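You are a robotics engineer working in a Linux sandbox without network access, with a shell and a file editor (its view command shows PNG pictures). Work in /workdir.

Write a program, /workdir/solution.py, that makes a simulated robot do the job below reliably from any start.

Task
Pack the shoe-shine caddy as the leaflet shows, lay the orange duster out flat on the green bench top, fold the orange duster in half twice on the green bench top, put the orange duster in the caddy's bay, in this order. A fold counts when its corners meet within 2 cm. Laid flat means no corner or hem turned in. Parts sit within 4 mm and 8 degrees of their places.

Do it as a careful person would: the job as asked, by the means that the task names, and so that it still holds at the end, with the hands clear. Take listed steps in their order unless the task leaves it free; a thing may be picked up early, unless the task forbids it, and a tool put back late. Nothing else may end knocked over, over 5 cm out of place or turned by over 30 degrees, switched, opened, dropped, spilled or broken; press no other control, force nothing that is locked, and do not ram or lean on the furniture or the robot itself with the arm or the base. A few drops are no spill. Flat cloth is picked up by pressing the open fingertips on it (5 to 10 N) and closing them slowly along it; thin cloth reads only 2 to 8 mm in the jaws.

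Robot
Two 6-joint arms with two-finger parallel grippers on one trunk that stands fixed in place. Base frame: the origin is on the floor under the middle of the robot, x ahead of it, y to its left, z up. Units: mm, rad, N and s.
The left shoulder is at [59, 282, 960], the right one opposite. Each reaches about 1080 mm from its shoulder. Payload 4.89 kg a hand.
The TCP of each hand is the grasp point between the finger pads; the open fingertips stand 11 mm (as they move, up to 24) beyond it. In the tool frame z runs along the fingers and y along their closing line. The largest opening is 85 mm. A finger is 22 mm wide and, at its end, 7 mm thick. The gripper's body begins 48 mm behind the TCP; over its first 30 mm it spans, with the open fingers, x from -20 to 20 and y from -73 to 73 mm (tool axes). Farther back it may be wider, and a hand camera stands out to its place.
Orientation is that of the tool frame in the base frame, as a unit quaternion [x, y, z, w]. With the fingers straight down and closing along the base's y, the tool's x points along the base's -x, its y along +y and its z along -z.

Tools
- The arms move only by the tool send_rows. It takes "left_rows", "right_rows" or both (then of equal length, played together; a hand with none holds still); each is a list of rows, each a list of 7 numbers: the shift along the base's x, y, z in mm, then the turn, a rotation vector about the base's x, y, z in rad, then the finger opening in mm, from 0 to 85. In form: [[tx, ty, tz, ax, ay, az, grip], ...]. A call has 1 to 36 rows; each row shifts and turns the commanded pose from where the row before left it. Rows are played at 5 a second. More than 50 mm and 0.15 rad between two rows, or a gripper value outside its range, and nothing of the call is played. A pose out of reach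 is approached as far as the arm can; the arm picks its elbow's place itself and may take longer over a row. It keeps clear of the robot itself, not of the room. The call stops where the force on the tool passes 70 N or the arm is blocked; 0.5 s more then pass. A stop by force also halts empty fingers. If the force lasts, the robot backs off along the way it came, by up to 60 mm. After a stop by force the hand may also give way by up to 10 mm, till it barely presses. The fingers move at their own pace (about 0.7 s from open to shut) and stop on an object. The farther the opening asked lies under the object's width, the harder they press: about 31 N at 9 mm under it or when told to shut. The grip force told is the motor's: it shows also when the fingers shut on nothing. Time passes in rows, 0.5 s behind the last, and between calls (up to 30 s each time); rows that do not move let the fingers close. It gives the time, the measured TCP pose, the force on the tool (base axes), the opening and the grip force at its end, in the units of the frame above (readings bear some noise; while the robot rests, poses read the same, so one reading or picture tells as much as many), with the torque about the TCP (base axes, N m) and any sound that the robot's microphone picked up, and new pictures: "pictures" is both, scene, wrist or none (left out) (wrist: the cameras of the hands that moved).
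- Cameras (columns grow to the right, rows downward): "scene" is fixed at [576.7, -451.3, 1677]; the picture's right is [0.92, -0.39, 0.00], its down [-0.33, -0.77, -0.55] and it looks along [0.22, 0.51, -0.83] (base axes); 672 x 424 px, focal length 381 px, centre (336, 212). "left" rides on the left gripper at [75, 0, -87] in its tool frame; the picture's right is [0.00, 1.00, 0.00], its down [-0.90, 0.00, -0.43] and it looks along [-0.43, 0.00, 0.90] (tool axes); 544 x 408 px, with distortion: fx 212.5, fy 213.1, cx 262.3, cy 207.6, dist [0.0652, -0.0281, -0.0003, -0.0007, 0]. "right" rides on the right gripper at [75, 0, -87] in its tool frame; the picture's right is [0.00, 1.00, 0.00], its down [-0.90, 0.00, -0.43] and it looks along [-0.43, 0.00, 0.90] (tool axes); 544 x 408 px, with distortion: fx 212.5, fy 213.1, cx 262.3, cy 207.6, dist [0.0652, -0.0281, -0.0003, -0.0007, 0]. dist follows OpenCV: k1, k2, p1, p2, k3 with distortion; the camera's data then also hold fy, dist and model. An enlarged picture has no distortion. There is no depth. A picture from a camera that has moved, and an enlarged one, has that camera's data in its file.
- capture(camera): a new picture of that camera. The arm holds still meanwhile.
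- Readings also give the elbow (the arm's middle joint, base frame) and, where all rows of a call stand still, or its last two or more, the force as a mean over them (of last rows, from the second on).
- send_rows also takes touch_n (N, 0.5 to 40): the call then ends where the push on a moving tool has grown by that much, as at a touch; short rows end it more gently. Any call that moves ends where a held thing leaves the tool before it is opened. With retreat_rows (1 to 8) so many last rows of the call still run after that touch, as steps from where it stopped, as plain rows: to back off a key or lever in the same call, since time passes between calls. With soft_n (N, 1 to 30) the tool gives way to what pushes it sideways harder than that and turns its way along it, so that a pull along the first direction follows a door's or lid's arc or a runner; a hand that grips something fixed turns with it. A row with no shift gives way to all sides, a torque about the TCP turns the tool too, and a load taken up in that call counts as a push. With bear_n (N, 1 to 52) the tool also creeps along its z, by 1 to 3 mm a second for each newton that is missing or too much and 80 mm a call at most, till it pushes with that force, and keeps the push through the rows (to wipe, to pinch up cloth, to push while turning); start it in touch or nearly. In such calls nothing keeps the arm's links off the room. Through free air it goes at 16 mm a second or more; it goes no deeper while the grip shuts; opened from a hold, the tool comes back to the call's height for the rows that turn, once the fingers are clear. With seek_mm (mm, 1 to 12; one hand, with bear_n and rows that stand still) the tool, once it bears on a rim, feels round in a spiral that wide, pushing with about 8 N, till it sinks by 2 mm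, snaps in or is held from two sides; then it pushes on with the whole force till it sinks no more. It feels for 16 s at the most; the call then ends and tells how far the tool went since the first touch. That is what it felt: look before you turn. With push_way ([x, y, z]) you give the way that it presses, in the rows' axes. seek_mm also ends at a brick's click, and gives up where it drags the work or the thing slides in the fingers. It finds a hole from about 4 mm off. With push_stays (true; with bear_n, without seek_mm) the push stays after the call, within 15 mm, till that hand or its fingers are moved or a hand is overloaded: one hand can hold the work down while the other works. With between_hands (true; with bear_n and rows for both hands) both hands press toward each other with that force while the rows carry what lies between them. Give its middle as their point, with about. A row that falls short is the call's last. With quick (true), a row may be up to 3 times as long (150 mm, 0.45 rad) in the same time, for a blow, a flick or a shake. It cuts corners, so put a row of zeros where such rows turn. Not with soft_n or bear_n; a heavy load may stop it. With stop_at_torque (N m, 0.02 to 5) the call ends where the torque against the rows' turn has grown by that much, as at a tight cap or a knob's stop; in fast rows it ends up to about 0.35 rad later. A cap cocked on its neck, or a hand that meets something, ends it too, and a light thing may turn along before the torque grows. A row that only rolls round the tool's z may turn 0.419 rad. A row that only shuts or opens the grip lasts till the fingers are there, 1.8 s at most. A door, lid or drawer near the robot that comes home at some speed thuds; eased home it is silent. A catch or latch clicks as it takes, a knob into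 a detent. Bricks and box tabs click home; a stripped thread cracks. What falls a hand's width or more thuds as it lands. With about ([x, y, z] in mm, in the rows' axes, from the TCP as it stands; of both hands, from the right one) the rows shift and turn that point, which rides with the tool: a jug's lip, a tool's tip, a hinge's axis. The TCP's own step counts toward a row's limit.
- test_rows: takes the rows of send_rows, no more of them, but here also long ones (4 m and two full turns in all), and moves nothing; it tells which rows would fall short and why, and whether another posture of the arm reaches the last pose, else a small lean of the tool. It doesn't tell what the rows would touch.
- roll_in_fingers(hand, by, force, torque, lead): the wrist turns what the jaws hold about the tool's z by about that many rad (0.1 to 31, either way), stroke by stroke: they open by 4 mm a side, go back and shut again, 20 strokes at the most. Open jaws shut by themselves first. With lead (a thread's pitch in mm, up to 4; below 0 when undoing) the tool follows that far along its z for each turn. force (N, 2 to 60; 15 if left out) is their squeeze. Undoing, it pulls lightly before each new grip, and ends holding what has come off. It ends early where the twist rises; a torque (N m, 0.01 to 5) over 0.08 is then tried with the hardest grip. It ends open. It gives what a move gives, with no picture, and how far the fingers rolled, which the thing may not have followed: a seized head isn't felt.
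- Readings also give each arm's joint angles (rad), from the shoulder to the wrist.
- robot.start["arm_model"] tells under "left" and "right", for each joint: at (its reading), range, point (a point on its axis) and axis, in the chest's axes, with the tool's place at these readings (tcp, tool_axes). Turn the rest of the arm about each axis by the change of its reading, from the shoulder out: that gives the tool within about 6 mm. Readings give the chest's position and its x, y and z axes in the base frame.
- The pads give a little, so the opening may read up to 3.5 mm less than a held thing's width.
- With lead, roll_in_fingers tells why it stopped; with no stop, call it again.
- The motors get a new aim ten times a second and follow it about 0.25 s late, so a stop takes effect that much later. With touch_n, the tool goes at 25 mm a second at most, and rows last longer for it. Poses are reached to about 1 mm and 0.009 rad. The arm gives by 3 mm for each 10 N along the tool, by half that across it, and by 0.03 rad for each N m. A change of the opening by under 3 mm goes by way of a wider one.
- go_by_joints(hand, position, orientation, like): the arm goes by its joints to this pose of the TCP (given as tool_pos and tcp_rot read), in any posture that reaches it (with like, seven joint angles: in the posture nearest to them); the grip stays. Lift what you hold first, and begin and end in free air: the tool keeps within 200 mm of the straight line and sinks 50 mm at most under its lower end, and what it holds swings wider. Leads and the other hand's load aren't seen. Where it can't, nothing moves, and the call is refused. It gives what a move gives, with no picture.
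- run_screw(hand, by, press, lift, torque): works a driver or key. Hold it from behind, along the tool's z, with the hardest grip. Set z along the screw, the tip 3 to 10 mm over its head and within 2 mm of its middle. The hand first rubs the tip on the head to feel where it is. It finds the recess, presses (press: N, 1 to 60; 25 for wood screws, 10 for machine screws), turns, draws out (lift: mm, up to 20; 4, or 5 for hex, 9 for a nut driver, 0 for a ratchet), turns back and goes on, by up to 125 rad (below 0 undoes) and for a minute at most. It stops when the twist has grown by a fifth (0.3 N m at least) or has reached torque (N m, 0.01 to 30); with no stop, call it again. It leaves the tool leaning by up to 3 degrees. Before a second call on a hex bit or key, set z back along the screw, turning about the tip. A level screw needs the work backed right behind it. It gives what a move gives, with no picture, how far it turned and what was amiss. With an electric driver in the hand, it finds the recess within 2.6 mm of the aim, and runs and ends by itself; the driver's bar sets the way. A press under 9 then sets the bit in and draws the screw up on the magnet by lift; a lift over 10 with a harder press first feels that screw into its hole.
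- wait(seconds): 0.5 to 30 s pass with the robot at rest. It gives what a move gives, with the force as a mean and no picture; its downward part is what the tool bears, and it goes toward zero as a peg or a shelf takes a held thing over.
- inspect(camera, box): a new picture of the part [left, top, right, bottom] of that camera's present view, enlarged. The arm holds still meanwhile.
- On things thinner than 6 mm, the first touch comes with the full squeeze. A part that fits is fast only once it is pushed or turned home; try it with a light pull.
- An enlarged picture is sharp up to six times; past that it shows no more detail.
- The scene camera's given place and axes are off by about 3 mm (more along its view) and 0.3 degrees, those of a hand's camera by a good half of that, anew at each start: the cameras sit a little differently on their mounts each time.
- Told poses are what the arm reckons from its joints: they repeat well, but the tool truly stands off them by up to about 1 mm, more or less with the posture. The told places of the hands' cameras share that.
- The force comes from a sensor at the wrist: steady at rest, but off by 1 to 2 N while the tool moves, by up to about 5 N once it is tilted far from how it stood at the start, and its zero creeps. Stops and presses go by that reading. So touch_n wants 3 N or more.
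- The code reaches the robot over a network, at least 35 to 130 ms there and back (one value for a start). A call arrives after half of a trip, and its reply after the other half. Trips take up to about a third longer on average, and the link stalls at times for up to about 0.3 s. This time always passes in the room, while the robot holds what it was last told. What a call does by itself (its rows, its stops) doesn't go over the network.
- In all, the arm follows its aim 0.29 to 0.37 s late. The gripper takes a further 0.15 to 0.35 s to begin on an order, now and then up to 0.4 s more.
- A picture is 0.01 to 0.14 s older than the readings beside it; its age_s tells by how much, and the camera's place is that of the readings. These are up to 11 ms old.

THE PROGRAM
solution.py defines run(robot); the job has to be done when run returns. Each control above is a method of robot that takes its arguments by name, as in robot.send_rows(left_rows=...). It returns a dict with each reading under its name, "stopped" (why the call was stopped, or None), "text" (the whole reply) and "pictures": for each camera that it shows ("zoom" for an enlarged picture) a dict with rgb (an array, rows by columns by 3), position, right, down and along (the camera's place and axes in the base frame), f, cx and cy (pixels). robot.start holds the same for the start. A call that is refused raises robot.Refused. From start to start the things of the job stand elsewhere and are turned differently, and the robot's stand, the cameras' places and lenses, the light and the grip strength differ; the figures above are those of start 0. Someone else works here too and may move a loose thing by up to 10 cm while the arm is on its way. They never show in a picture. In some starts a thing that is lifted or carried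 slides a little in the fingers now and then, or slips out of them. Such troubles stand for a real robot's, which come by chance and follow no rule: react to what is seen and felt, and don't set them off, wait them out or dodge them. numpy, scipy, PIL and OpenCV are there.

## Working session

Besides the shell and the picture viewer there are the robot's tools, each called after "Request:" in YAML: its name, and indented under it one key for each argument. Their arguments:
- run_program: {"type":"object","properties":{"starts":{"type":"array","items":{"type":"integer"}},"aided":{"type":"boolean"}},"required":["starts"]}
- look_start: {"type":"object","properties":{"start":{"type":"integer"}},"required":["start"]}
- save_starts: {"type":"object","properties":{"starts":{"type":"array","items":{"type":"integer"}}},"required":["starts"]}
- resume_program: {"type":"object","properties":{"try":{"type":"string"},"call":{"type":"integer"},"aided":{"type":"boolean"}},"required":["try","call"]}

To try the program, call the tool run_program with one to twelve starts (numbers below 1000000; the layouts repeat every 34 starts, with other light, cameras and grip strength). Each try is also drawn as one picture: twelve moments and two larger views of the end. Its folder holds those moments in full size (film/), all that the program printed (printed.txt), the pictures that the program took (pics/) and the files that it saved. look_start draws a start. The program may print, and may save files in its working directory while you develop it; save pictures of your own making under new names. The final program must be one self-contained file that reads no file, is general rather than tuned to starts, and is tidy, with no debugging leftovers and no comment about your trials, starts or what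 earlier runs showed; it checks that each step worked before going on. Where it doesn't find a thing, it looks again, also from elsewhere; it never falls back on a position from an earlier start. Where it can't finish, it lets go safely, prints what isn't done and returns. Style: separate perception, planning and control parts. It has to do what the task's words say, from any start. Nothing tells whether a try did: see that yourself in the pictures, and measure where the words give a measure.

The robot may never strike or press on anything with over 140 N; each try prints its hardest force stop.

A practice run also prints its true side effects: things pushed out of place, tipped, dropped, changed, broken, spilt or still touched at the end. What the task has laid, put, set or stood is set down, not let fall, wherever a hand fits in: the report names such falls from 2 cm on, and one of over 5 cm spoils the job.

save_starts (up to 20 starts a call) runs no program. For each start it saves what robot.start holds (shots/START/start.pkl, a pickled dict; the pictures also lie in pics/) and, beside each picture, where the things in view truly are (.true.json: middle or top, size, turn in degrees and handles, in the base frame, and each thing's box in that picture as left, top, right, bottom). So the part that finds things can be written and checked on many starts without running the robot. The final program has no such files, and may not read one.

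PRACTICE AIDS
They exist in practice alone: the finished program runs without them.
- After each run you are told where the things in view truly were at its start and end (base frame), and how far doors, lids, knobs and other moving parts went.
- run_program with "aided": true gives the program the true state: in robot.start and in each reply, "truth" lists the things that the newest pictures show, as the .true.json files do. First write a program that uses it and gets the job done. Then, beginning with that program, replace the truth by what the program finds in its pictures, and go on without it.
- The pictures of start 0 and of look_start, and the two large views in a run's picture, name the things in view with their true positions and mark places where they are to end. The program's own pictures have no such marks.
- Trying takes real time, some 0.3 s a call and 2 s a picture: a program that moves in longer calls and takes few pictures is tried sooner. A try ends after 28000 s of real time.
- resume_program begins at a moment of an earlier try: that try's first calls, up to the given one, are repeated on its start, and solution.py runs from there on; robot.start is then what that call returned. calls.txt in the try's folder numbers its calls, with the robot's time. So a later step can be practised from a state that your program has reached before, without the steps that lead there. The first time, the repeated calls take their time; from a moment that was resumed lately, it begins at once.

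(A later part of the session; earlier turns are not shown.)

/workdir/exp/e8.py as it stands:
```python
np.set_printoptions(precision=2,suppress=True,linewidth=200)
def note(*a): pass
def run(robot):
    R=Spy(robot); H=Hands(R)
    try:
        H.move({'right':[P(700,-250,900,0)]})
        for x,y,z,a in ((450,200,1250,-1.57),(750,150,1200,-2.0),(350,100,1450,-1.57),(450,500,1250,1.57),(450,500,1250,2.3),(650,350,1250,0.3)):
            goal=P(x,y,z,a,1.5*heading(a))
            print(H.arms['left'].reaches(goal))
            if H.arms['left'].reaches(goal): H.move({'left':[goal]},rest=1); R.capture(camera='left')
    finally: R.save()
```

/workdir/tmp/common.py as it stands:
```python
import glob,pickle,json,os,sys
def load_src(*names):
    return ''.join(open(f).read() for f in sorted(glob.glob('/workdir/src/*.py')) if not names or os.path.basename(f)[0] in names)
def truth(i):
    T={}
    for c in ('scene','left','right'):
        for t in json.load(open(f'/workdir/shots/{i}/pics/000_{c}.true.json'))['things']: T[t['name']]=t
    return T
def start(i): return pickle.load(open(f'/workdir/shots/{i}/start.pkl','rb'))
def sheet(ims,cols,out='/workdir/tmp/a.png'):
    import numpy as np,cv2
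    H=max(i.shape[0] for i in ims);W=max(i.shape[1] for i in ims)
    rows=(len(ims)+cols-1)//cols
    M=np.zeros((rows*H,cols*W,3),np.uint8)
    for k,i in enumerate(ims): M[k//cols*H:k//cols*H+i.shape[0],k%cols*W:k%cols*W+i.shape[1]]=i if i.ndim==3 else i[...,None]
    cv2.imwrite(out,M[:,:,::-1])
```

Request:
run_program:
  starts: [1,2,3,4,5,6,7,12]
  aided: true

```text
start 1: the program ran to its end; ended at 648 s after 249 calls; force stops 1, the hardest at 70 N; side effects: none; picture: runs/023_start1/film.png
truly, at the start (base frame, mm): black wax tin middle [677.0, -275.0, 753.0], turned 169.0 degrees; brown wax tin middle [339.0, -584.0, 753.0], turned 58.0 degrees; cream wax tin middle [659.0, -384.0, 753.0], turned 124.0 degrees; black dauber middle [540.0, -263.0, 768.0], turned -1.0 degrees; brown dauber middle [447.0, -262.0, 768.0], turned -107.0 degrees; cream dauber middle [614.0, -275.0, 768.0], turned 22.0 degrees; blue cream pot middle [555.0, -454.0, 763.0], turned -143.0 degrees; red cream pot middle [333.0, -419.0, 763.0], turned -132.0 degrees; black buffing brush middle [359.0, -297.0, 758.0], turned 46.0 degrees; brown buffing brush middle [423.0, -402.0, 758.0], turned 7.0 degrees; orange duster middle [448.0, 146.0, 758.0], its own corners [[555.0, 169.0, 784.0], [494.0, 78.0, 742.0], [459.0, 98.0, 761.0], [400.0, 259.0, 747.0]], 30% lying open; green bench top top [630.0, 0.0, 740.0], turned -90.0 degrees; caddy's bay top [402.0, -110.0, 752.0], turned -90.0 degrees; shoe-shine caddy middle [495.0, -110.0, 758.0], turned -90.0 degrees; leaflet middle [841.0, -80.0, 873.0], turned -87.0 degrees
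truly, at the end (base frame, mm): black wax tin middle [677.0, -275.0, 753.0], turned 169.0 degrees; brown wax tin middle [339.0, -584.0, 753.0], turned 58.0 degrees; cream wax tin middle [659.0, -384.0, 753.0], turned 124.0 degrees; black dauber middle [540.0, -263.0, 768.0], turned -1.0 degrees; brown dauber middle [447.0, -262.0, 768.0], turned -107.0 degrees; cream dauber middle [614.0, -275.0, 768.0], turned 22.0 degrees; blue cream pot middle [555.0, -454.0, 763.0], turned -143.0 degrees; red cream pot middle [333.0, -419.0, 763.0], turned -132.0 degrees; black buffing brush middle [359.0, -297.0, 758.0], turned 46.0 degrees; brown buffing brush middle [423.0, -402.0, 758.0], turned 7.0 degrees; orange duster middle [565.0, 283.0, 748.0], its own corners [[629.0, 229.0, 756.0], [426.0, 373.0, 762.0], [594.0, 206.0, 771.0], [584.0, 180.0, 741.0]], 41% lying open; green bench top top [630.0, 0.0, 740.0], turned -90.0 degrees; caddy's bay top [402.0, -110.0, 752.0], turned -90.0 degrees

start 2: the program ran to its end; ended at 623 s after 262 calls; force stops 0; side effects: none; picture: runs/023_start2/film.png
truly, at the start (base frame, mm): black wax tin middle [794.0, -361.0, 753.0], turned -137.0 degrees; brown wax tin middle [656.0, -253.0, 753.0], turned -10.0 degrees; cream wax tin middle [1048.0, -280.0, 753.0], turned -107.0 degrees; black dauber middle [892.0, -260.0, 768.0], turned 122.0 degrees; brown dauber middle [695.0, -320.0, 768.0], turned 143.0 degrees; cream dauber middle [676.0, -435.0, 768.0], turned 160.0 degrees; blue cream pot middle [750.0, -489.0, 763.0], turned -116.0 degrees; red cream pot middle [625.0, -330.0, 763.0], turned 87.0 degrees; black buffing brush middle [774.0, -265.0, 758.0], turned 3.0 degrees; brown buffing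 brush middle [920.0, -412.0, 758.0], turned 37.0 degrees; orange duster middle [789.0, 240.0, 755.0], its own corners [[868.0, 308.0, 745.0], [863.0, 229.0, 741.0], [800.0, 120.0, 774.0], [672.0, 299.0, 745.0]], 37% lying open; green bench top top [930.0, 100.0, 740.0], turned -90.0 degrees; caddy's bay top [702.0, -10.0, 752.0], turned -90.0 degrees; shoe-shine caddy middle [795.0, -10.0, 758.0], turned -90.0 degrees
truly, at the end (base frame, mm): black wax tin middle [794.0, -361.0, 753.0], turned -137.0 degrees; brown wax tin middle [656.0, -253.0, 753.0], turned -10.0 degrees; cream wax tin middle [1048.0, -280.0, 753.0], turned -107.0 degrees; black dauber middle [892.0, -260.0, 768.0], turned 122.0 degrees; brown dauber middle [695.0, -320.0, 768.0], turned 143.0 degrees; cream dauber middle [676.0, -435.0, 768.0], turned 160.0 degrees; blue cream pot middle [750.0, -489.0, 763.0], turned -116.0 degrees; red cream pot middle [625.0, -330.0, 763.0], turned 87.0 degrees; black buffing brush middle [774.0, -265.0, 758.0], turned 3.0 degrees; brown buffing brush middle [920.0, -412.0, 758.0], turned 37.0 degrees; orange duster middle [803.0, 352.0, 742.0], its own corners [[622.0, 308.0, 751.0], [818.0, 183.0, 741.0], [966.0, 414.0, 741.0], [764.0, 536.0, 752.0]], 94% lying open; green bench top top [930.0, 100.0, 740.0], turned -90.0 degrees; caddy's bay top [702.0, -10.0, 752.0], turned -90.0 degrees

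start 3: the program ran to its end; ended at 69 s after 44 calls; force stops 0; side effects: none; picture: runs/023_start3/film.png
truly, at the start (base frame, mm): black wax tin middle [530.0, -331.0, 753.0], turned -113.0 degrees; brown wax tin middle [490.0, -243.0, 753.0], turned -152.0 degrees; cream wax tin middle [780.0, -351.0, 753.0], turned -39.0 degrees; black dauber middle [510.0, -400.0, 768.0], turned -33.0 degrees; brown dauber middle [599.0, -345.0, 768.0], turned 76.0 degrees; cream dauber middle [649.0, -280.0, 768.0], turned -24.0 degrees; blue cream pot middle [874.0, -359.0, 763.0], turned 9.0 degrees; red cream pot middle [531.0, -493.0, 763.0], turned 97.0 degrees; black buffing brush middle [811.0, -261.0, 758.0], turned 173.0 degrees; brown buffing brush middle [662.0, -496.0, 758.0], turned 102.0 degrees; orange duster middle [575.0, 273.0, 760.0], its own corners [[664.0, 312.0, 752.0], [645.0, 230.0, 742.0], [611.0, 241.0, 766.0], [478.0, 357.0, 741.0]], 28% lying open; green bench top top [780.0, 50.0, 740.0], turned -90.0 degrees; caddy's bay top [552.0, -60.0, 752.0], turned -90.0 degrees; shoe-shine caddy middle [645.0, -60.0, 758.0], turned -90.0 degrees
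truly, at the end (base frame, mm): black wax tin middle [530.0, -331.0, 753.0], turned -113.0 degrees; brown wax tin middle [490.0, -243.0, 753.0], turned -152.0 degrees; cream wax tin middle [780.0, -351.0, 753.0], turned -39.0 degrees; black dauber middle [510.0, -400.0, 768.0], turned -33.0 degrees; brown dauber middle [599.0, -345.0, 768.0], turned 76.0 degrees; cream dauber middle [649.0, -280.0, 768.0], turned -24.0 degrees; blue cream pot middle [874.0, -359.0, 763.0], turned 9.0 degrees; red cream pot middle [531.0, -493.0, 763.0], turned 97.0 degrees; black buffing brush middle [811.0, -261.0, 758.0], turned 173.0 degrees; brown buffing brush middle [662.0, -496.0, 758.0], turned 102.0 degrees; orange duster middle [575.0, 273.0, 760.0], its own corners [[664.0, 312.0, 752.0], [645.0, 230.0, 742.0], [611.0, 241.0, 766.0], [478.0, 357.0, 741.0]], 28% lying open; green bench top top [780.0, 50.0, 740.0], turned -90.0 degrees; caddy's bay top [552.0, -60.0, 752.0], turned -90.0 degrees; leaflet middle [1009.0, -79.0, 873.0], turned -88.0 degrees

start 4: the program ran to its end; ended at 639 s after 255 calls; force stops 0; side effects: none; picture: runs/023_start4/film.png
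truly, at the start (base frame, mm): black wax tin middle [537.0, -234.0, 753.0], turned -76.0 degrees; brown wax tin middle [432.0, -182.0, 753.0], turned -95.0 degrees; cream wax tin middle [706.0, -188.0, 753.0], turned -79.0 degrees; black dauber middle [473.0, -276.0, 768.0], turned 114.0 degrees; brown dauber middle [429.0, -257.0, 768.0], turned 0.0 degrees; cream dauber middle [871.0, -229.0, 768.0], turned 145.0 degrees; blue cream pot middle [538.0, -308.0, 763.0], turned 33.0 degrees; red cream pot middle [456.0, -363.0, 763.0], turned -6.0 degrees; black buffing brush middle [798.0, -309.0, 758.0], turned -176.0 degrees; brown buffing brush middle [572.0, -427.0, 758.0], turned 36.0 degrees; orange duster middle [626.0, 339.0, 758.0], its own corners [[654.0, 450.0, 741.0], [696.0, 309.0, 748.0], [659.0, 290.0, 766.0], [533.0, 413.0, 746.0]], 30% lying open; green bench top top [730.0, 100.0, 740.0], turned -90.0 degrees; caddy's bay top [502.0, -10.0, 752.0], turned -90.0 degrees; shoe-shine caddy middle [595.0, -10.0, 758.0], turned -90.0 degrees
truly, at the end (base frame, mm): black wax tin middle [537.0, -234.0, 753.0], turned -76.0 degrees; brown wax tin middle [432.0, -182.0, 753.0], turned -95.0 degrees; cream wax tin middle [706.0, -188.0, 753.0], turned -79.0 degrees; black dauber middle [473.0, -276.0, 768.0], turned 114.0 degrees; brown dauber middle [429.0, -257.0, 768.0], turned 0.0 degrees; cream dauber middle [871.0, -229.0, 768.0], turned 145.0 degrees; blue cream pot middle [538.0, -308.0, 763.0], turned 33.0 degrees; red cream pot middle [456.0, -363.0, 763.0], turned -6.0 degrees; black buffing brush middle [798.0, -309.0, 758.0], turned -176.0 degrees; brown buffing brush middle [572.0, -427.0, 758.0], turned 36.0 degrees; orange duster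 middle [550.0, 367.0, 743.0], its own corners [[509.0, 515.0, 759.0], [461.0, 263.0, 743.0], [628.0, 196.0, 741.0], [689.0, 436.0, 741.0]], 83% lying open; green bench top top [730.0, 100.0, 740.0], turned -90.0 degrees; caddy's bay top [502.0, -10.0, 752.0], turned -90.0 degrees

start 5: the program ran to its end; ended at 614 s after 257 calls; force stops 0; side effects: none; picture: runs/023_start5/film.png
truly, at the start (base frame, mm): black wax tin middle [740.0, -289.0, 753.0], turned 111.0 degrees; brown wax tin middle [632.0, -232.0, 753.0], turned 25.0 degrees; cream wax tin middle [612.0, -493.0, 753.0], turned 99.0 degrees; black dauber middle [674.0, -336.0, 768.0], turned 60.0 degrees; brown dauber middle [764.0, -492.0, 768.0], turned -91.0 degrees; cream dauber middle [735.0, -379.0, 768.0], turned -154.0 degrees; blue cream pot middle [852.0, -232.0, 763.0], turned 149.0 degrees; red cream pot middle [542.0, -401.0, 763.0], turned -84.0 degrees; black buffing brush middle [618.0, -370.0, 758.0], turned -85.0 degrees; brown buffing brush middle [945.0, -427.0, 758.0], turned 100.0 degrees; orange duster middle [729.0, 315.0, 752.0], its own corners [[827.0, 405.0, 741.0], [786.0, 268.0, 741.0], [663.0, 199.0, 750.0], [670.0, 431.0, 745.0]], 44% lying open; green bench top top [880.0, 50.0, 740.0], turned -90.0 degrees; caddy's bay top [652.0, -60.0, 752.0], turned -90.0 degrees; shoe-shine caddy middle [745.0, -60.0, 758.0], turned -90.0 degrees
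truly, at the end (base frame, mm): black wax tin middle [740.0, -289.0, 753.0], turned 111.0 degrees; brown wax tin middle [632.0, -232.0, 753.0], turned 25.0 degrees; cream wax tin middle [612.0, -493.0, 753.0], turned 99.0 degrees; black dauber middle [674.0, -336.0, 768.0], turned 60.0 degrees; brown dauber middle [764.0, -492.0, 768.0], turned -91.0 degrees; cream dauber middle [735.0, -379.0, 768.0], turned -154.0 degrees; blue cream pot middle [852.0, -232.0, 763.0], turned 149.0 degrees; red cream pot middle [542.0, -401.0, 763.0], turned -84.0 degrees; black buffing brush middle [618.0, -370.0, 758.0], turned -85.0 degrees; brown buffing brush middle [945.0, -427.0, 758.0], turned 100.0 degrees; orange duster middle [737.0, 359.0, 745.0], its own corners [[612.0, 254.0, 745.0], [740.0, 432.0, 742.0], [886.0, 443.0, 741.0], [796.0, 213.0, 741.0]], 67% lying open; green bench top top [880.0, 50.0, 740.0], turned -90.0 degrees; caddy's bay top [652.0, -60.0, 752.0], turned -90.0 degrees

start 6: the program ran to its end; ended at 63 s after 38 calls; force stops 0; side effects: none; picture: runs/023_start6/film.png
truly, at the start (base frame, mm): black wax tin middle [541.0, -407.0, 753.0], turned 0.0 degrees; brown wax tin middle [321.0, -197.0, 753.0], turned -96.0 degrees; cream wax tin middle [453.0, -200.0, 753.0], turned 91.0 degrees; black dauber middle [378.0, -348.0, 768.0], turned -117.0 degrees; brown dauber middle [462.0, -143.0, 768.0], turned 77.0 degrees; cream dauber middle [436.0, -319.0, 768.0], turned -95.0 degrees; red cream pot middle [378.0, -288.0, 763.0], turned 116.0 degrees; black buffing brush middle [673.0, -194.0, 758.0], turned -9.0 degrees; brown buffing brush middle [601.0, -296.0, 758.0], turned 10.0 degrees; orange duster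 middle [396.0, 398.0, 759.0], its own corners [[453.0, 488.0, 749.0], [436.0, 341.0, 742.0], [419.0, 346.0, 741.0], [330.0, 493.0, 741.0]], 26% lying open; green bench top top [580.0, 150.0, 740.0], turned -90.0 degrees; caddy's bay top [352.0, 40.0, 752.0], turned -90.0 degrees; leaflet middle [798.0, 157.0, 873.0], turned -91.0 degrees; shoe-shine caddy middle [445.0, 40.0, 758.0], turned -90.0 degrees
truly, at the end (base frame, mm): black wax tin middle [541.0, -407.0, 753.0], turned 0.0 degrees; brown wax tin middle [321.0, -197.0, 753.0], turned -96.0 degrees; cream wax tin middle [453.0, -200.0, 753.0], turned 91.0 degrees; black dauber middle [378.0, -348.0, 768.0], turned -117.0 degrees; brown dauber middle [462.0, -143.0, 768.0], turned 77.0 degrees; cream dauber middle [436.0, -319.0, 768.0], turned -95.0 degrees; blue cream pot middle [248.0, -230.0, 763.0], turned 117.0 degrees; red cream pot middle [378.0, -288.0, 763.0], turned 116.0 degrees; black buffing brush middle [673.0, -194.0, 758.0], turned -9.0 degrees; brown buffing brush middle [601.0, -296.0, 758.0], turned 10.0 degrees; orange duster middle [396.0, 398.0, 759.0], its own corners [[453.0, 488.0, 749.0], [436.0, 341.0, 742.0], [419.0, 346.0, 741.0], [330.0, 493.0, 741.0]], 26% lying open; green bench top top [580.0, 150.0, 740.0], turned -90.0 degrees; caddy's bay top [352.0, 40.0, 752.0], turned -90.0 degrees

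start 7: the program ran to its end; ended at 598 s after 246 calls; force stops 0; side effects: none; picture: runs/023_start7/film.png
truly, at the start (base frame, mm): black wax tin middle [837.0, -463.0, 753.0], turned -159.0 degrees; brown wax tin middle [562.0, -348.0, 753.0], turned -112.0 degrees; cream wax tin middle [734.0, -258.0, 753.0], turned 116.0 degrees; black dauber middle [832.0, -368.0, 768.0], turned 126.0 degrees; brown dauber middle [544.0, -481.0, 768.0], turned -160.0 degrees; cream dauber middle [617.0, -239.0, 768.0], turned 125.0 degrees; blue cream pot middle [700.0, -456.0, 763.0], turned 93.0 degrees; red cream pot middle [538.0, -425.0, 763.0], turned 82.0 degrees; black buffing brush middle [820.0, -282.0, 758.0], turned -72.0 degrees; brown buffing brush middle [895.0, -339.0, 758.0], turned -90.0 degrees; orange duster middle [666.0, 179.0, 759.0], its own corners [[754.0, 207.0, 745.0], [728.0, 145.0, 742.0], [691.0, 134.0, 754.0], [583.0, 270.0, 750.0]], 30% lying open; green bench top top [830.0, 50.0, 740.0], turned -90.0 degrees; caddy's bay top [602.0, -60.0, 752.0], turned -90.0 degrees; shoe-shine caddy middle [695.0, -60.0, 758.0], turned -90.0 degrees
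truly, at the end (base frame, mm): black wax tin middle [837.0, -463.0, 753.0], turned -159.0 degrees; brown wax tin middle [562.0, -348.0, 753.0], turned -112.0 degrees; cream wax tin middle [734.0, -258.0, 753.0], turned 116.0 degrees; black dauber middle [832.0, -368.0, 768.0], turned 126.0 degrees; brown dauber middle [544.0, -481.0, 768.0], turned -160.0 degrees; cream dauber middle [617.0, -239.0, 768.0], turned 125.0 degrees; blue cream pot middle [700.0, -456.0, 763.0], turned 93.0 degrees; red cream pot middle [538.0, -425.0, 763.0], turned 82.0 degrees; black buffing brush middle [820.0, -282.0, 758.0], turned -72.0 degrees; brown buffing brush middle [895.0, -339.0, 758.0], turned -90.0 degrees; orange duster middle [749.0, 321.0, 748.0], its own corners [[570.0, 368.0, 749.0], [743.0, 326.0, 741.0], [867.0, 210.0, 741.0], [799.0, 259.0, 755.0]], 46% lying open; green bench top top [830.0, 50.0, 740.0], turned -90.0 degrees; caddy's bay top [602.0, -60.0, 752.0], turned -90.0 degrees

start 12: the program ran to its end; ended at 60 s after 38 calls; force stops 0; side effects: none; picture: runs/023_start12/film.png
truly, at the start (base frame, mm): black wax tin middle [332.0, -399.0, 753.0], turned -104.0 degrees; brown wax tin middle [268.0, -126.0, 753.0], turned -80.0 degrees; cream wax tin middle [596.0, -141.0, 753.0], turned -119.0 degrees; black dauber middle [486.0, -151.0, 768.0], turned -153.0 degrees; brown dauber middle [348.0, -202.0, 768.0], turned 145.0 degrees; cream dauber middle [632.0, -305.0, 768.0], turned 1.0 degrees; blue cream pot middle [348.0, -285.0, 763.0], turned -167.0 degrees; red cream pot middle [381.0, -117.0, 763.0], turned 1.0 degrees; black buffing brush middle [474.0, -370.0, 758.0], turned -23.0 degrees; brown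 buffing brush middle [497.0, -267.0, 758.0], turned -23.0 degrees; orange duster middle [383.0, 338.0, 761.0], its own corners [[453.0, 398.0, 754.0], [470.0, 318.0, 742.0], [431.0, 307.0, 741.0], [271.0, 383.0, 747.0]], 26% lying open; green bench top top [580.0, 150.0, 740.0], turned -90.0 degrees; caddy's bay top [352.0, 40.0, 752.0], turned -90.0 degrees; leaflet middle [773.0, 134.0, 873.0], turned -87.0 degrees; shoe-shine caddy middle [445.0, 40.0, 758.0], turned -90.0 degrees
truly, at the end (base frame, mm): brown wax tin middle [268.0, -126.0, 753.0], turned -80.0 degrees; cream wax tin middle [596.0, -141.0, 753.0], turned -119.0 degrees; black dauber middle [486.0, -151.0, 768.0], turned -153.0 degrees; brown dauber middle [348.0, -202.0, 768.0], turned 145.0 degrees; cream dauber middle [632.0, -305.0, 768.0], turned 1.0 degrees; blue cream pot middle [348.0, -285.0, 763.0], turned -167.0 degrees; red cream pot middle [381.0, -117.0, 763.0], turned 1.0 degrees; black buffing brush middle [474.0, -370.0, 758.0], turned -23.0 degrees; brown buffing brush middle [497.0, -267.0, 758.0], turned -23.0 degrees; orange duster middle [383.0, 338.0, 761.0], its own corners [[453.0, 398.0, 754.0], [470.0, 318.0, 742.0], [431.0, 307.0, 741.0], [271.0, 383.0, 747.0]], 26% lying open; green bench top top [580.0, 150.0, 740.0], turned -90.0 degrees; caddy's bay top [352.0, 40.0, 752.0], turned -90.0 degrees
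```

```bash
cd /workdir; for s in 1 2 3 4; do echo "== $s"; cut -c1-170 runs/023_start$s/dev.txt | grep -v "pressed" | head -70; done
```

```text
== 1
[FoldStyle(opening=36, outside=0, force=7, short=5, low=22, pitch=0.0, sweep=35), FoldStyle(opening=46, outside=6, force=9, short=8, low=20, pitch=0.0, sweep=40)]
[22 40] seen share 0.30/0.3 top 805 sides [ 96 181 115 187] diag [203 220]   3:0.8 -:0.1 1:0.1 -:0.1 0:0.1
[22 40] site [553. 339.] -0.25
[31 68] pinched l - w2.5 g21 z742 lean0.01 r 1 w2.5 g6 z742 lean0.00
[34 80] stretch 254 pull 2.6 slack 0.4
[40 97] seen share 0.39/0.37 top 784 sides [ 55 248 185 232] diag [294 220]   0:0.9 -:0.2 3:0.1 -:0.1
      call 48 send_rows stopped in row 2 (left hand): the force on the tool passed its limit at 70 N (the readings are from after the stop); the commanded pose is now the
[48 117] pinched l - w2.5 g16 z742 lean0.01 r - w2.8 g16 z742 lean0.00
[51 126] stretch 256 pull 0.3 slack 0.2
[53 128] stretch 261 pull 0.7 slack 0.2
[55 131] stretch 265 pull 1.4 slack 0.2
[57 133] stretch 267 pull 2.4 slack 0.2
[63 151] seen share 0.87/0.85 top 767 sides [277 248 272 217] diag [337 381]   2:0.7 1:0.7 0:0.5 -:0.2
[70 169] pinched l - w2.5 g16 z742 lean0.00 r - w3.1 g18 z741 lean0.01
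[73 175] stretch 256 pull 1.9 slack -0.0
[81 195] seen share 0.94/0.91 top 769 sides [275 244 277 239] diag [376 357]   2:0.9 1:0.5 0:0.5 -:0.5
[90 222] pinched l - w2.0 g6 z742 lean0.00 r - w6.7 g3 z741 lean0.00
[93 229] stretch 259 pull 1.9 slack 0.1
[99 247] seen share 0.95/0.93 top 754 sides [273 244 273 249] diag [378 358]   2:0.9 0:0.5 3:0.5 1:0.4
[107 272] pinched l - w2.8 g21 z742 lean0.00 r - w7.3 g3 z741 lean0.00
[110 279] stretch 255 pull 2.1 slack 0.3
[116 296] seen share 0.92/0.9 top 760 sides [263 242 277 239] diag [370 354]   0:0.5 1:0.5 3:0.4 2:0.3
[124 320] pinched l - w7.3 g2 z742 lean0.01 r - w12.0 g13 z741 lean0.01
[127 327] stretch 263 pull 2.2 slack 0.0
[133 345] seen share 0.89/0.88 top 758 sides [278 239 277 224] diag [363 360]   2:0.8 -:0.7 1:0.7 3:0.4
[142 372] pinched l - w2.8 g9 z741 lean0.01 r - w3.1 g7 z741 lean0.02
[145 378] stretch 264 pull 1.7 slack 0.2
[147 381] stretch 266 pull 1.8 slack 0.2
[153 398] seen share 0.94/0.92 top 761 sides [273 253 277 240] diag [365 372]   1:0.6 3:0.4 0:0.4 2:0.3
[161 419] pinched l - w2.8 g21 z742 lean0.00 r - w2.5 g21 z741 lean0.01
[164 426] stretch 250 pull 2.4 slack 0.0
[170 444] seen share 0.93/0.91 top 755 sides [268 242 278 238] diag [363 364]   3:0.5 0:0.4 2:0.3 1:0.2 -:0.1
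[177 463] pinched l - w4.5 g21 z742 lean0.00 r - w3.6 g20 z741 lean0.01
[180 469] stretch 258 pull 2.8 slack 1.0
[186 486] seen share 0.90/0.89 top 756 sides [276 240 275 237] diag [361 368]   -:0.9 1:0.9 0:0.6 2:0.5
[195 512] pinched l - w6.4 g5 z741 lean0.01 r - w4.5 g21 z741 lean0.01
[198 519] stretch 257 pull 0.5 slack 0.0
[200 521] stretch 260 pull 1.7 slack 0.0
[206 539] seen share 0.90/0.88 top 754 sides [275 235 277 235] diag [362 363]   1:0.9 -:0.8 2:0.5 -:0.2
[215 563] pinched l - w2.8 g10 z742 lean0.01 r - w8.4 g6 z741 lean0.00
      call 216 send_rows stopped in row 4 (right hand): the held thing left the tool; the commanded pose is now the measured one
duster: stopped in row 4 (right hand): the held thing left the tool; the commanded pose is now the measured one; looking again
[224 584] seen share 0.39/0.38 top 786 sides [176 209 228  99] diag [256 237]   3:0.6 0:0.1 1:0.1 -:0.1
[233 610] pinched l - w5.3 g5 z742 lean0.00 r - w8.4 g2 z741 lean0.01
[236 619] stretch 287 pull 0.8 slack 0.4
[238 624] stretch 330 pull 1.7 slack 0.4
[240 627] stretch 349 pull -0.2 slack 0.4
duster: the duster is not in the jaws; looking again
[249 648] seen share 0.42/0.41 top 771 sides [ 12 283 167 271] diag [284 277]   -:0.6 -:0.6 -:0.3 1:0.2 1:0.1
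GAVE UP the duster does not lie flat
real 968.3310935497284
== 2
[FoldStyle(opening=36, outside=0, force=7, short=5, low=18, pitch=0.5, sweep=25), FoldStyle(opening=46, outside=6, force=9, short=8, low=20, pitch=0.0, sweep=40)]
[22 41] seen share 0.37/0.37 top 802 sides [178 164  91 194] diag [225 214]   3:0.8 2:0.7 0:0.2 -:0.2 1:0.1
[22 41] site [803. 364.] -0.5
[31 63] pinched l - w2.8 g15 z742 lean0.01 r - w2.4 g11 z742 lean0.15
[34 72] stretch 221 pull 1.1 slack -0.5
[42 91] seen share 0.95/0.93 top 779 sides [267 229 273 273] diag [367 369]  CUT 1:0.9 3:0.8 0:0.5 2:0.4
[50 111] pinched l - w2.4 g19 z742 lean0.00 r - w2.4 g14 z743 lean0.30
[53 118] stretch 255 pull 1.2 slack -0.0
[55 120] stretch 256 pull 2.1 slack -0.0
[63 139] seen share 1.04/1.0 top 754 sides [278 254 273 276] diag [389 375]  CUT 0:1.0 2:0.7 3:0.7 1:0.4
[72 161] pinched l - w6.8 g11 z742 lean0.01 r - w2.4 g16 z745 lean0.41
[75 168] stretch 260 pull -0.1 slack -0.1
[77 170] stretch 266 pull -0.1 slack -0.1
[79 173] stretch 271 pull -0.1 slack -0.1
[81 176] stretch 276 pull -0.1 slack -0.1
duster: the duster is not in the jaws; looking again
[90 198] seen share 0.27/0.27 top 786 sides [ 50 281  78 244] diag [277 262]   2:0.2 0:0.1 0:0.1 -:0.1
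[99 224] pinched l - w0.0 g5 z742 lean0.01 r - w7.2 g17 z748 lean0.61
duster: the duster is not in the jaws; looking again
[106 243] seen share 0.27/0.27 top 783 sides [ 49 267  66 246] diag [268 256]   2:0.6 -:0.3 0:0.1 3:0.1
[113 258] pinched l - w3.6 g20 z742 lean0.01
[120 273] seen share 0.36/0.37 top 774 sides [ 54 342  82 284] diag [342 295]   2:0.2 -:0.2 0:0.1 -:0.1 -:0.1
[128 293] pinched l - w7.2 g4 z742 lean0.01
[135 309] seen share 0.41/0.39 top 772 sides [ 53 343 119 271] diag [338 292]   1:0.7 2:0.2 0:0.1 -:0.1 -:0.1
[143 334] pinched l - w9.6 g20 z743 lean0.01 r - w6.4 g3 z744 lean0.46
      call 144 send_rows stopped in row 4 (right hand): the held thing left the tool; the commanded pose is now the measured one
duster: stopped in row 4 (right hand): the held thing left the tool; the commanded pose is now the measured one; looking again
[154 356] seen share 0.26/0.24 top 831 sides [ 72 193 103 170] diag [190 210]   1:0.6 2:0.2 -:0.1 -:0.1
[163 382] pinched l - w7.6 g15 z749 lean0.00 r - w7.2 g2 z745 lean0.56
[166 393] stretch 190 pull -0.0 slack -0.7
[168 396] stretch 217 pull 1.1 slack -0.7
[176 417] seen share 0.54/0.53 top 791 sides [100 203 239 212] diag [281 232]   -:0.2 1:0.2 -:0.1 3:0.1 0:0.0
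[184 440] pinched l 2 w8.0 g3 z742 lean0.00 r - w2.8 g12 z743 lean0.25
[187 447] stretch 222 pull 1.4 slack 0.2
[189 450] stretch 223 pull 2.5 slack 0.2
[197 469] seen share 1.00/0.96 top 761 sides [273 256 268 270] diag [387 367]  CUT 3:0.7 0:0.7 2:0.5 1:0.4
[205 488] pinched l - w2.8 g17 z742 lean0.00 r - w2.4 g17 z746 lean0.45
[208 495] stretch 256 pull 1.0 slack -0.4
[210 497] stretch 258 pull 2.9 slack -0.4
[218 516] seen share 0.96/0.93 top 760 sides [279 244 274 238] diag [364 370]   0:0.7 1:0.6 3:0.5 2:0.4
[227 542] pinched l - w8.8 g19 z742 lean0.00 r - w2.0 g10 z742 lean0.10
[230 549] stretch 255 pull 1.5 slack 1.1
[232 552] stretch 257 pull 2.5 slack 1.1
[234 554] stretch 259 pull 2.9 slack 1.1
[242 574] seen share 0.98/0.95 top 750 sides [279 255 275 254] diag [374 377]  CUT 3:0.9 0:0.9 1:0.6 2:0.6
[249 594] pinched l - w2.0 g20 z742 lean0.00 r - w2.0 g20 z742 lean0.15
[252 601] stretch 260 pull 1.4 slack 0.5
[254 603] stretch 263 pull 3.0 slack 0.5
[262 622] seen share 0.96/0.94 top 752 sides [272 241 276 253] diag [372 365]  CUT 1:0.7 3:0.7 2:0.5 0:0.2
GAVE UP the duster does not lie flat
real 974.0820939540863
== 3
[FoldStyle(opening=36, outside=0, force=7, short=5, low=16, pitch=0.0, sweep=22), FoldStyle(opening=46, outside=6, force=9, short=8, low=20, pitch=0.0, sweep=40)]
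GAVE UP the duster is not to be seen
real 59.769622802734375
== 4
[FoldStyle(opening=36, outside=0, force=7, short=5, low=16, pitch=0.0, sweep=35), FoldStyle(opening=46, outside=6, force=9, short=8, low=20, pitch=0.0, sweep=40)]
[22 40] seen share 0.30/0.3 top 795 sides [158 159 154 115] diag [198 215]   0:0.9 3:0.6 -:0.5 -:0.1 -:0.1
[22 40] site [582. 364.] -0.25
[31 64] pinched l - w2.3 g26 z742 lean0.01 r - w8.5 g8 z745 lean0.01
[34 73] stretch 224 pull 2.1 slack 0.4
[42 92] seen share 0.41/0.41 top 786 sides [224  73 203 234] diag [277 220]   3:0.6 -:0.2 0:0.1 -:0.1 -:0.1
[51 117] pinched l - w6.8 g4 z744 lean0.01 r - w6.8 g20 z744 lean0.01
[54 124] stretch 226 pull 3.9 slack 2.6
[56 127] stretch 230 pull 5.3 slack 2.6
[64 147] seen share 0.50/0.5 top 793 sides [245 117 152 268] diag [303 224]   3:0.6 -:0.2 0:0.2 -:0.2 0:0.1
[72 167] pinched l - w8.8 g26 z743 lean0.01 r - w2.3 g28 z742 lean0.15
[75 176] stretch 265 pull 1.8 slack 0.5
[77 178] stretch 267 pull 2.8 slack 0.5
[83 196] seen share 0.88/0.85 top 767 sides [278 254 273 219] diag [357 369]   1:0.8 -:0.6 2:0.5 3:0.2 3:0.2
[91 216] pinched l - w1.6 g29 z742 lean0.00 r - w2.3 g20 z742 lean0.01
[94 222] stretch 261 pull 2.1 slack 0.3
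[102 242] seen share 0.96/0.93 top 761 sides [272 269 274 236] diag [382 360]   1:0.9 2:0.8 -:0.5 3:0.4
[110 262] pinched l - w2.3 g24 z742 lean0.01 r - w2.3 g23 z741 lean0.00
[113 270] stretch 261 pull 3.6 slack 1.7
[119 287] seen share 0.95/0.93 top 753 sides [272 247 278 242] diag [368 368]   2:0.7 3:0.6 0:0.4 1:0.3
[127 312] pinched l - w6.5 g6 z743 lean0.01 r - w2.3 g29 z741 lean0.01
[130 319] stretch 233 pull 2.1 slack 0.5
[138 339] seen share 0.92/0.88 top 770 sides [257 236 263 257] diag [348 368]   2:0.9 -:0.7 3:0.4 0:0.2 -:0.0
[147 365] pinched l - w0.0 g15 z742 lean0.01 r - w5.2 g3 z742 lean0.01
duster: the duster is not in the jaws; looking again
[154 382] seen share 0.87/0.84 top 767 sides [242 215 265 254] diag [325 362]   2:0.6 -:0.5 -:0.3 0:0.2 -:0.1
[163 408] pinched l - w2.3 g28 z742 lean0.00 r - w5.2 g5 z742 lean0.01
[166 414] stretch 252 pull 0.6 slack 0.3
[168 417] stretch 255 pull 2.5 slack 0.3
[176 436] seen share 0.85/0.83 top 768 sides [271 207 260 239] diag [352 340]   2:0.9 -:0.5 -:0.3 3:0.2 0:0.1
[184 460] pinched l - w2.3 g32 z742 lean0.01 r - w2.3 g16 z741 lean0.01
[187 467] stretch 254 pull 1.9 slack 0.9
[189 469] stretch 255 pull 3.0 slack 0.9
[197 488] seen share 0.95/0.92 top 762 sides [265 233 272 261] diag [348 381]   2:0.8 -:0.5 0:0.4 3:0.1 -:0.0
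[204 507] pinched l - w2.0 g31 z742 lean0.00 r - w2.9 g29 z742 lean0.00
[207 513] stretch 249 pull 3.0 slack 1.3
[215 533] seen share 0.87/0.86 top 773 sides [270 221 272 207] diag [362 329]   0:0.7 2:0.6 -:0.6 -:0.2
[224 559] pinched l - w2.9 g27 z742 lean0.01 r - w4.9 g4 z741 lean0.01
[227 566] stretch 249 pull 2.9 slack 1.6
[229 568] stretch 251 pull 3.3 slack 1.6
[237 588] seen share 0.86/0.84 top 763 sides [270 218 254 233] diag [360 331]   2:0.8 -:0.7 -:0.7 3:0.2 -:0.1
[246 614] pinched l - w2.9 g29 z742 lean0.01 r - w8.8 g5 z742 lean0.01
[249 621] stretch 254 pull 3.1 slack 0.8
[255 639] seen share 0.85/0.83 top 759 sides [273 211 257 232] diag [356 333]   -:0.7 2:0.5 -:0.2 -:0.1
GAVE UP the duster does not lie flat
real 953.7607855796814
```

```bash
cd /workdir; cat tmp/zs.py; ls runs/023_start1/pics | head -40; python3 tmp/zs.py 5 380 023_start1:6:20 023_start4:8:14
```

```text
from common import *
import cv2,numpy as np
# zs.py cols w run...: sheet of the zoom pictures
cols,w=int(sys.argv[1]),int(sys.argv[2]); ims=[]
for r in sys.argv[3:]:
    r,_,sl=r.partition(':')
    for d in sorted(glob.glob(f'/workdir/runs/{r}*')):
        Z=[p for n,c,p,t in pickle.load(open(d+'/log.pkl','rb')) if c=='zoom']
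        Z=eval(f'Z[{sl or ":"}]')[:cols]
        ims+=[cv2.resize(p['rgb'],(w,w*3//4),interpolation=cv2.INTER_AREA) for p in Z]+[np.zeros((w*3//4,w,3),np.uint8)]*(cols-len(Z))
sheet(ims,cols)
000_left.json
000_left.png
000_right.json
000_right.png
000_scene.json
000_scene.png
004_right.json
004_right.png
006_right.json
006_right.png
009_right.json
009_right.png
011_zoom.json
011_zoom.png
014_zoom.json
014_zoom.png
016_zoom.json
016_zoom.png
020_zoom.json
020_zoom.png
023_zoom.json
023_zoom.png
025_zoom.json
025_zoom.png
028_zoom.json
028_zoom.png
053_zoom.json
053_zoom.png
083_zoom.json
083_zoom.png
104_zoom.json
104_zoom.png
106_zoom.json
106_zoom.png
128_zoom.json
128_zoom.png
148_zoom.json
148_zoom.png
168_zoom.json
168_zoom.png
```

```bash
cd /workdir; sed -i "s#glob.glob(f'/workdir/runs/{r}\*')#glob.glob(f'/workdir/runs/{r}')#" tmp/zs.py; python3 tmp/zs.py 4 460 023_start1:8:12 023_start1:12:16 023_start4:8:12 023_start4:12:16
```

```text
(no output)
```

View /workdir/tmp/a.png

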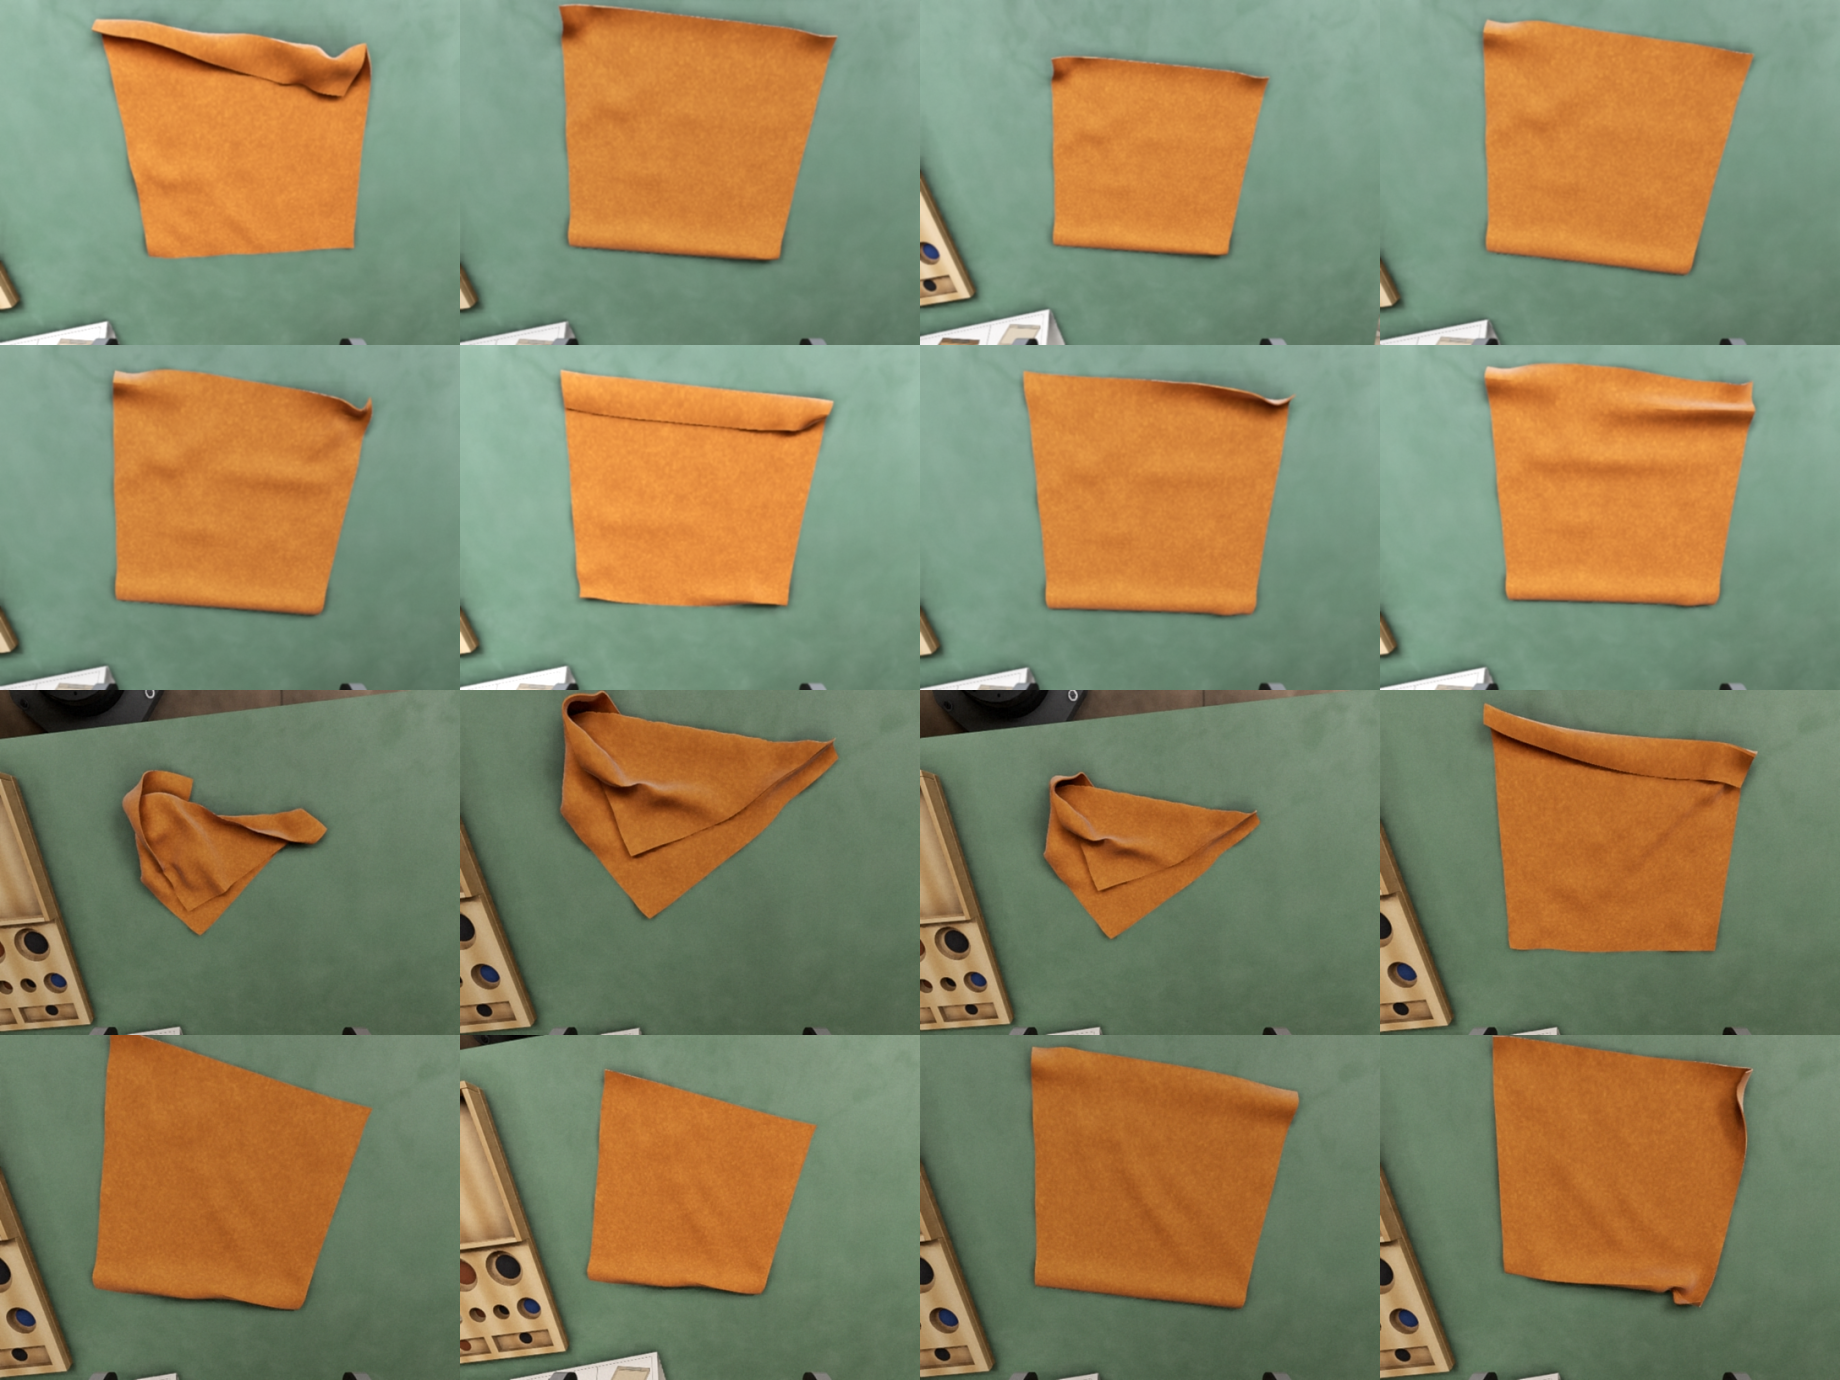

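```bash
cd /workdir; grep -n "def spread" -A42 exp/e8.py | cut -c1-220 | head -70; for s in 5 6 7 12; do echo "== $s"; cut -c1-150 runs/023_start$s/dev.txt | grep -v "stretch\|pressed" | head -16; done
```

```text
== 5
[FoldStyle(opening=36, outside=0, force=7, short=5, low=22, pitch=0.0, sweep=35), FoldStyle(opening=46, outside=6, force=9, short=8, low=20, pitch=0.0
[22 38] seen share 0.39/0.44 top 788 sides [165 181 191 115] diag [251 205]   2:0.6 0:0.4 -:0.2 -:0.2 -:0.1
[22 38] site [759. 316.] -0.5
[30 56] pinched l - w2.4 g32 z741 lean0.01 r - w2.4 g23 z742 lean0.01
[43 88] seen share 0.50/0.51 top 770 sides [342  18 374  54] diag [346 373]   1:0.7 2:0.1 0:0.1 -:0.0
[52 115] pinched l - w2.4 g32 z741 lean0.00 r - w0.0 g12 z741 lean0.01
duster: the duster is not in the jaws; looking again
[61 135] seen share 0.52/0.52 top 762 sides [355  43 371  13] diag [374 353]   1:0.5 2:0.3 0:0.1
[69 153] pinched l - w2.1 g19 z741 lean0.01 r - w2.4 g32 z742 lean0.01
      call 70 send_rows stopped in row 15 (left hand): the held thing left the tool; the commanded pose is now the measured one
duster: stopped in row 15 (left hand): the held thing left the tool; the commanded pose is now the measured one; looking again
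[79 178] seen share 0.35/0.34 top 793 sides [ 59 229 160 197] diag [252 215]   2:0.2 -:0.2 -:0.2 1:0.1 0:0.0
[87 197] pinched l - w3.3 g23 z742 lean0.00 r 0 w6.0 g21 z745 lean0.01
[98 224] seen share 0.48/0.48 top 781 sides [ 61 234 214 235] diag [279 239]   3:0.6 0:0.2 -:0.1 2:0.1 2:0.0
[106 243] pinched l - w3.3 g10 z742 lean0.01
[111 258] seen share 0.35/0.33 top 786 sides [150 126 145 172] diag [219 197]   3:0.7 -:0.6 -:0.1 -:0.1
== 6
[FoldStyle(opening=36, outside=0, force=7, short=5, low=18, pitch=0.5, sweep=25), FoldStyle(opening=46, outside=6, force=9, short=8, low=20, pitch=0.0
GAVE UP the duster is not to be seen
real 52.694833755493164
== 7
[FoldStyle(opening=36, outside=0, force=7, short=5, low=16, pitch=0.0, sweep=22), FoldStyle(opening=46, outside=6, force=9, short=8, low=20, pitch=0.0
[22 39] seen share 0.30/0.3 top 795 sides [106 176  93 167] diag [192 204]   3:0.8 -:0.3 -:0.1 0:0.1 1:0.0
[22 39] site [711. 316.] -0.5
[31 66] pinched l - w2.3 g43 z741 lean0.01 r - w7.9 g8 z744 lean0.01
[42 95] seen share 0.62/0.61 top 768 sides [248 191 170 263] diag [302 305]   -:0.6 0:0.6 -:0.6 3:0.2 2:0.2
[50 119] pinched l - w1.7 g36 z742 lean0.00 r - w3.3 g12 z742 lean0.01
[63 148] seen share 0.70/0.68 top 771 sides [269 187 206 241] diag [300 331]   0:0.8 1:0.8 -:0.5 -:0.2 2:0.1
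[72 174] pinched l - w2.3 g37 z742 lean0.01 r - w7.6 g7 z742 lean0.00
      call 73 send_rows stopped in row 4 (right hand): the held thing left the tool; the commanded pose is now the measured one
duster: stopped in row 4 (right hand): the held thing left the tool; the commanded pose is now the measured one; looking again
[83 197] seen share 0.35/0.34 top 789 sides [115 169 241 178] diag [204 271]   1:0.7 -:0.3 0:0.3 3:0.2 2:0.1
[91 218] pinched l - w2.6 g28 z742 lean0.01 r - w2.6 g36 z742 lean0.01
[102 246] seen share 0.48/0.47 top 771 sides [232 111 204 210] diag [257 272]   -:0.8 -:0.6 0:0.4 1:0.2
[111 273] pinched l - w3.3 g31 z742 lean0.00 r - w8.2 g9 z743 lean0.01
      call 112 send_rows stopped in row 5 (right hand): the held thing left the tool; the commanded pose is now the measured one
duster: stopped in row 5 (right hand): the held thing left the tool; the commanded pose is now the measured one; looking again
== 12
[FoldStyle(opening=36, outside=0, force=7, short=5, low=16, pitch=0.0, sweep=35), FoldStyle(opening=46, outside=6, force=9, short=8, low=20, pitch=0.0
GAVE UP the duster is not to be seen
real 53.2532856464386
```

```bash
cd /workdir; python3 tmp/zs.py 6 300 023_start3:6:12 023_start6:5:11 023_start12:5:11
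```

```text
(no output)
```

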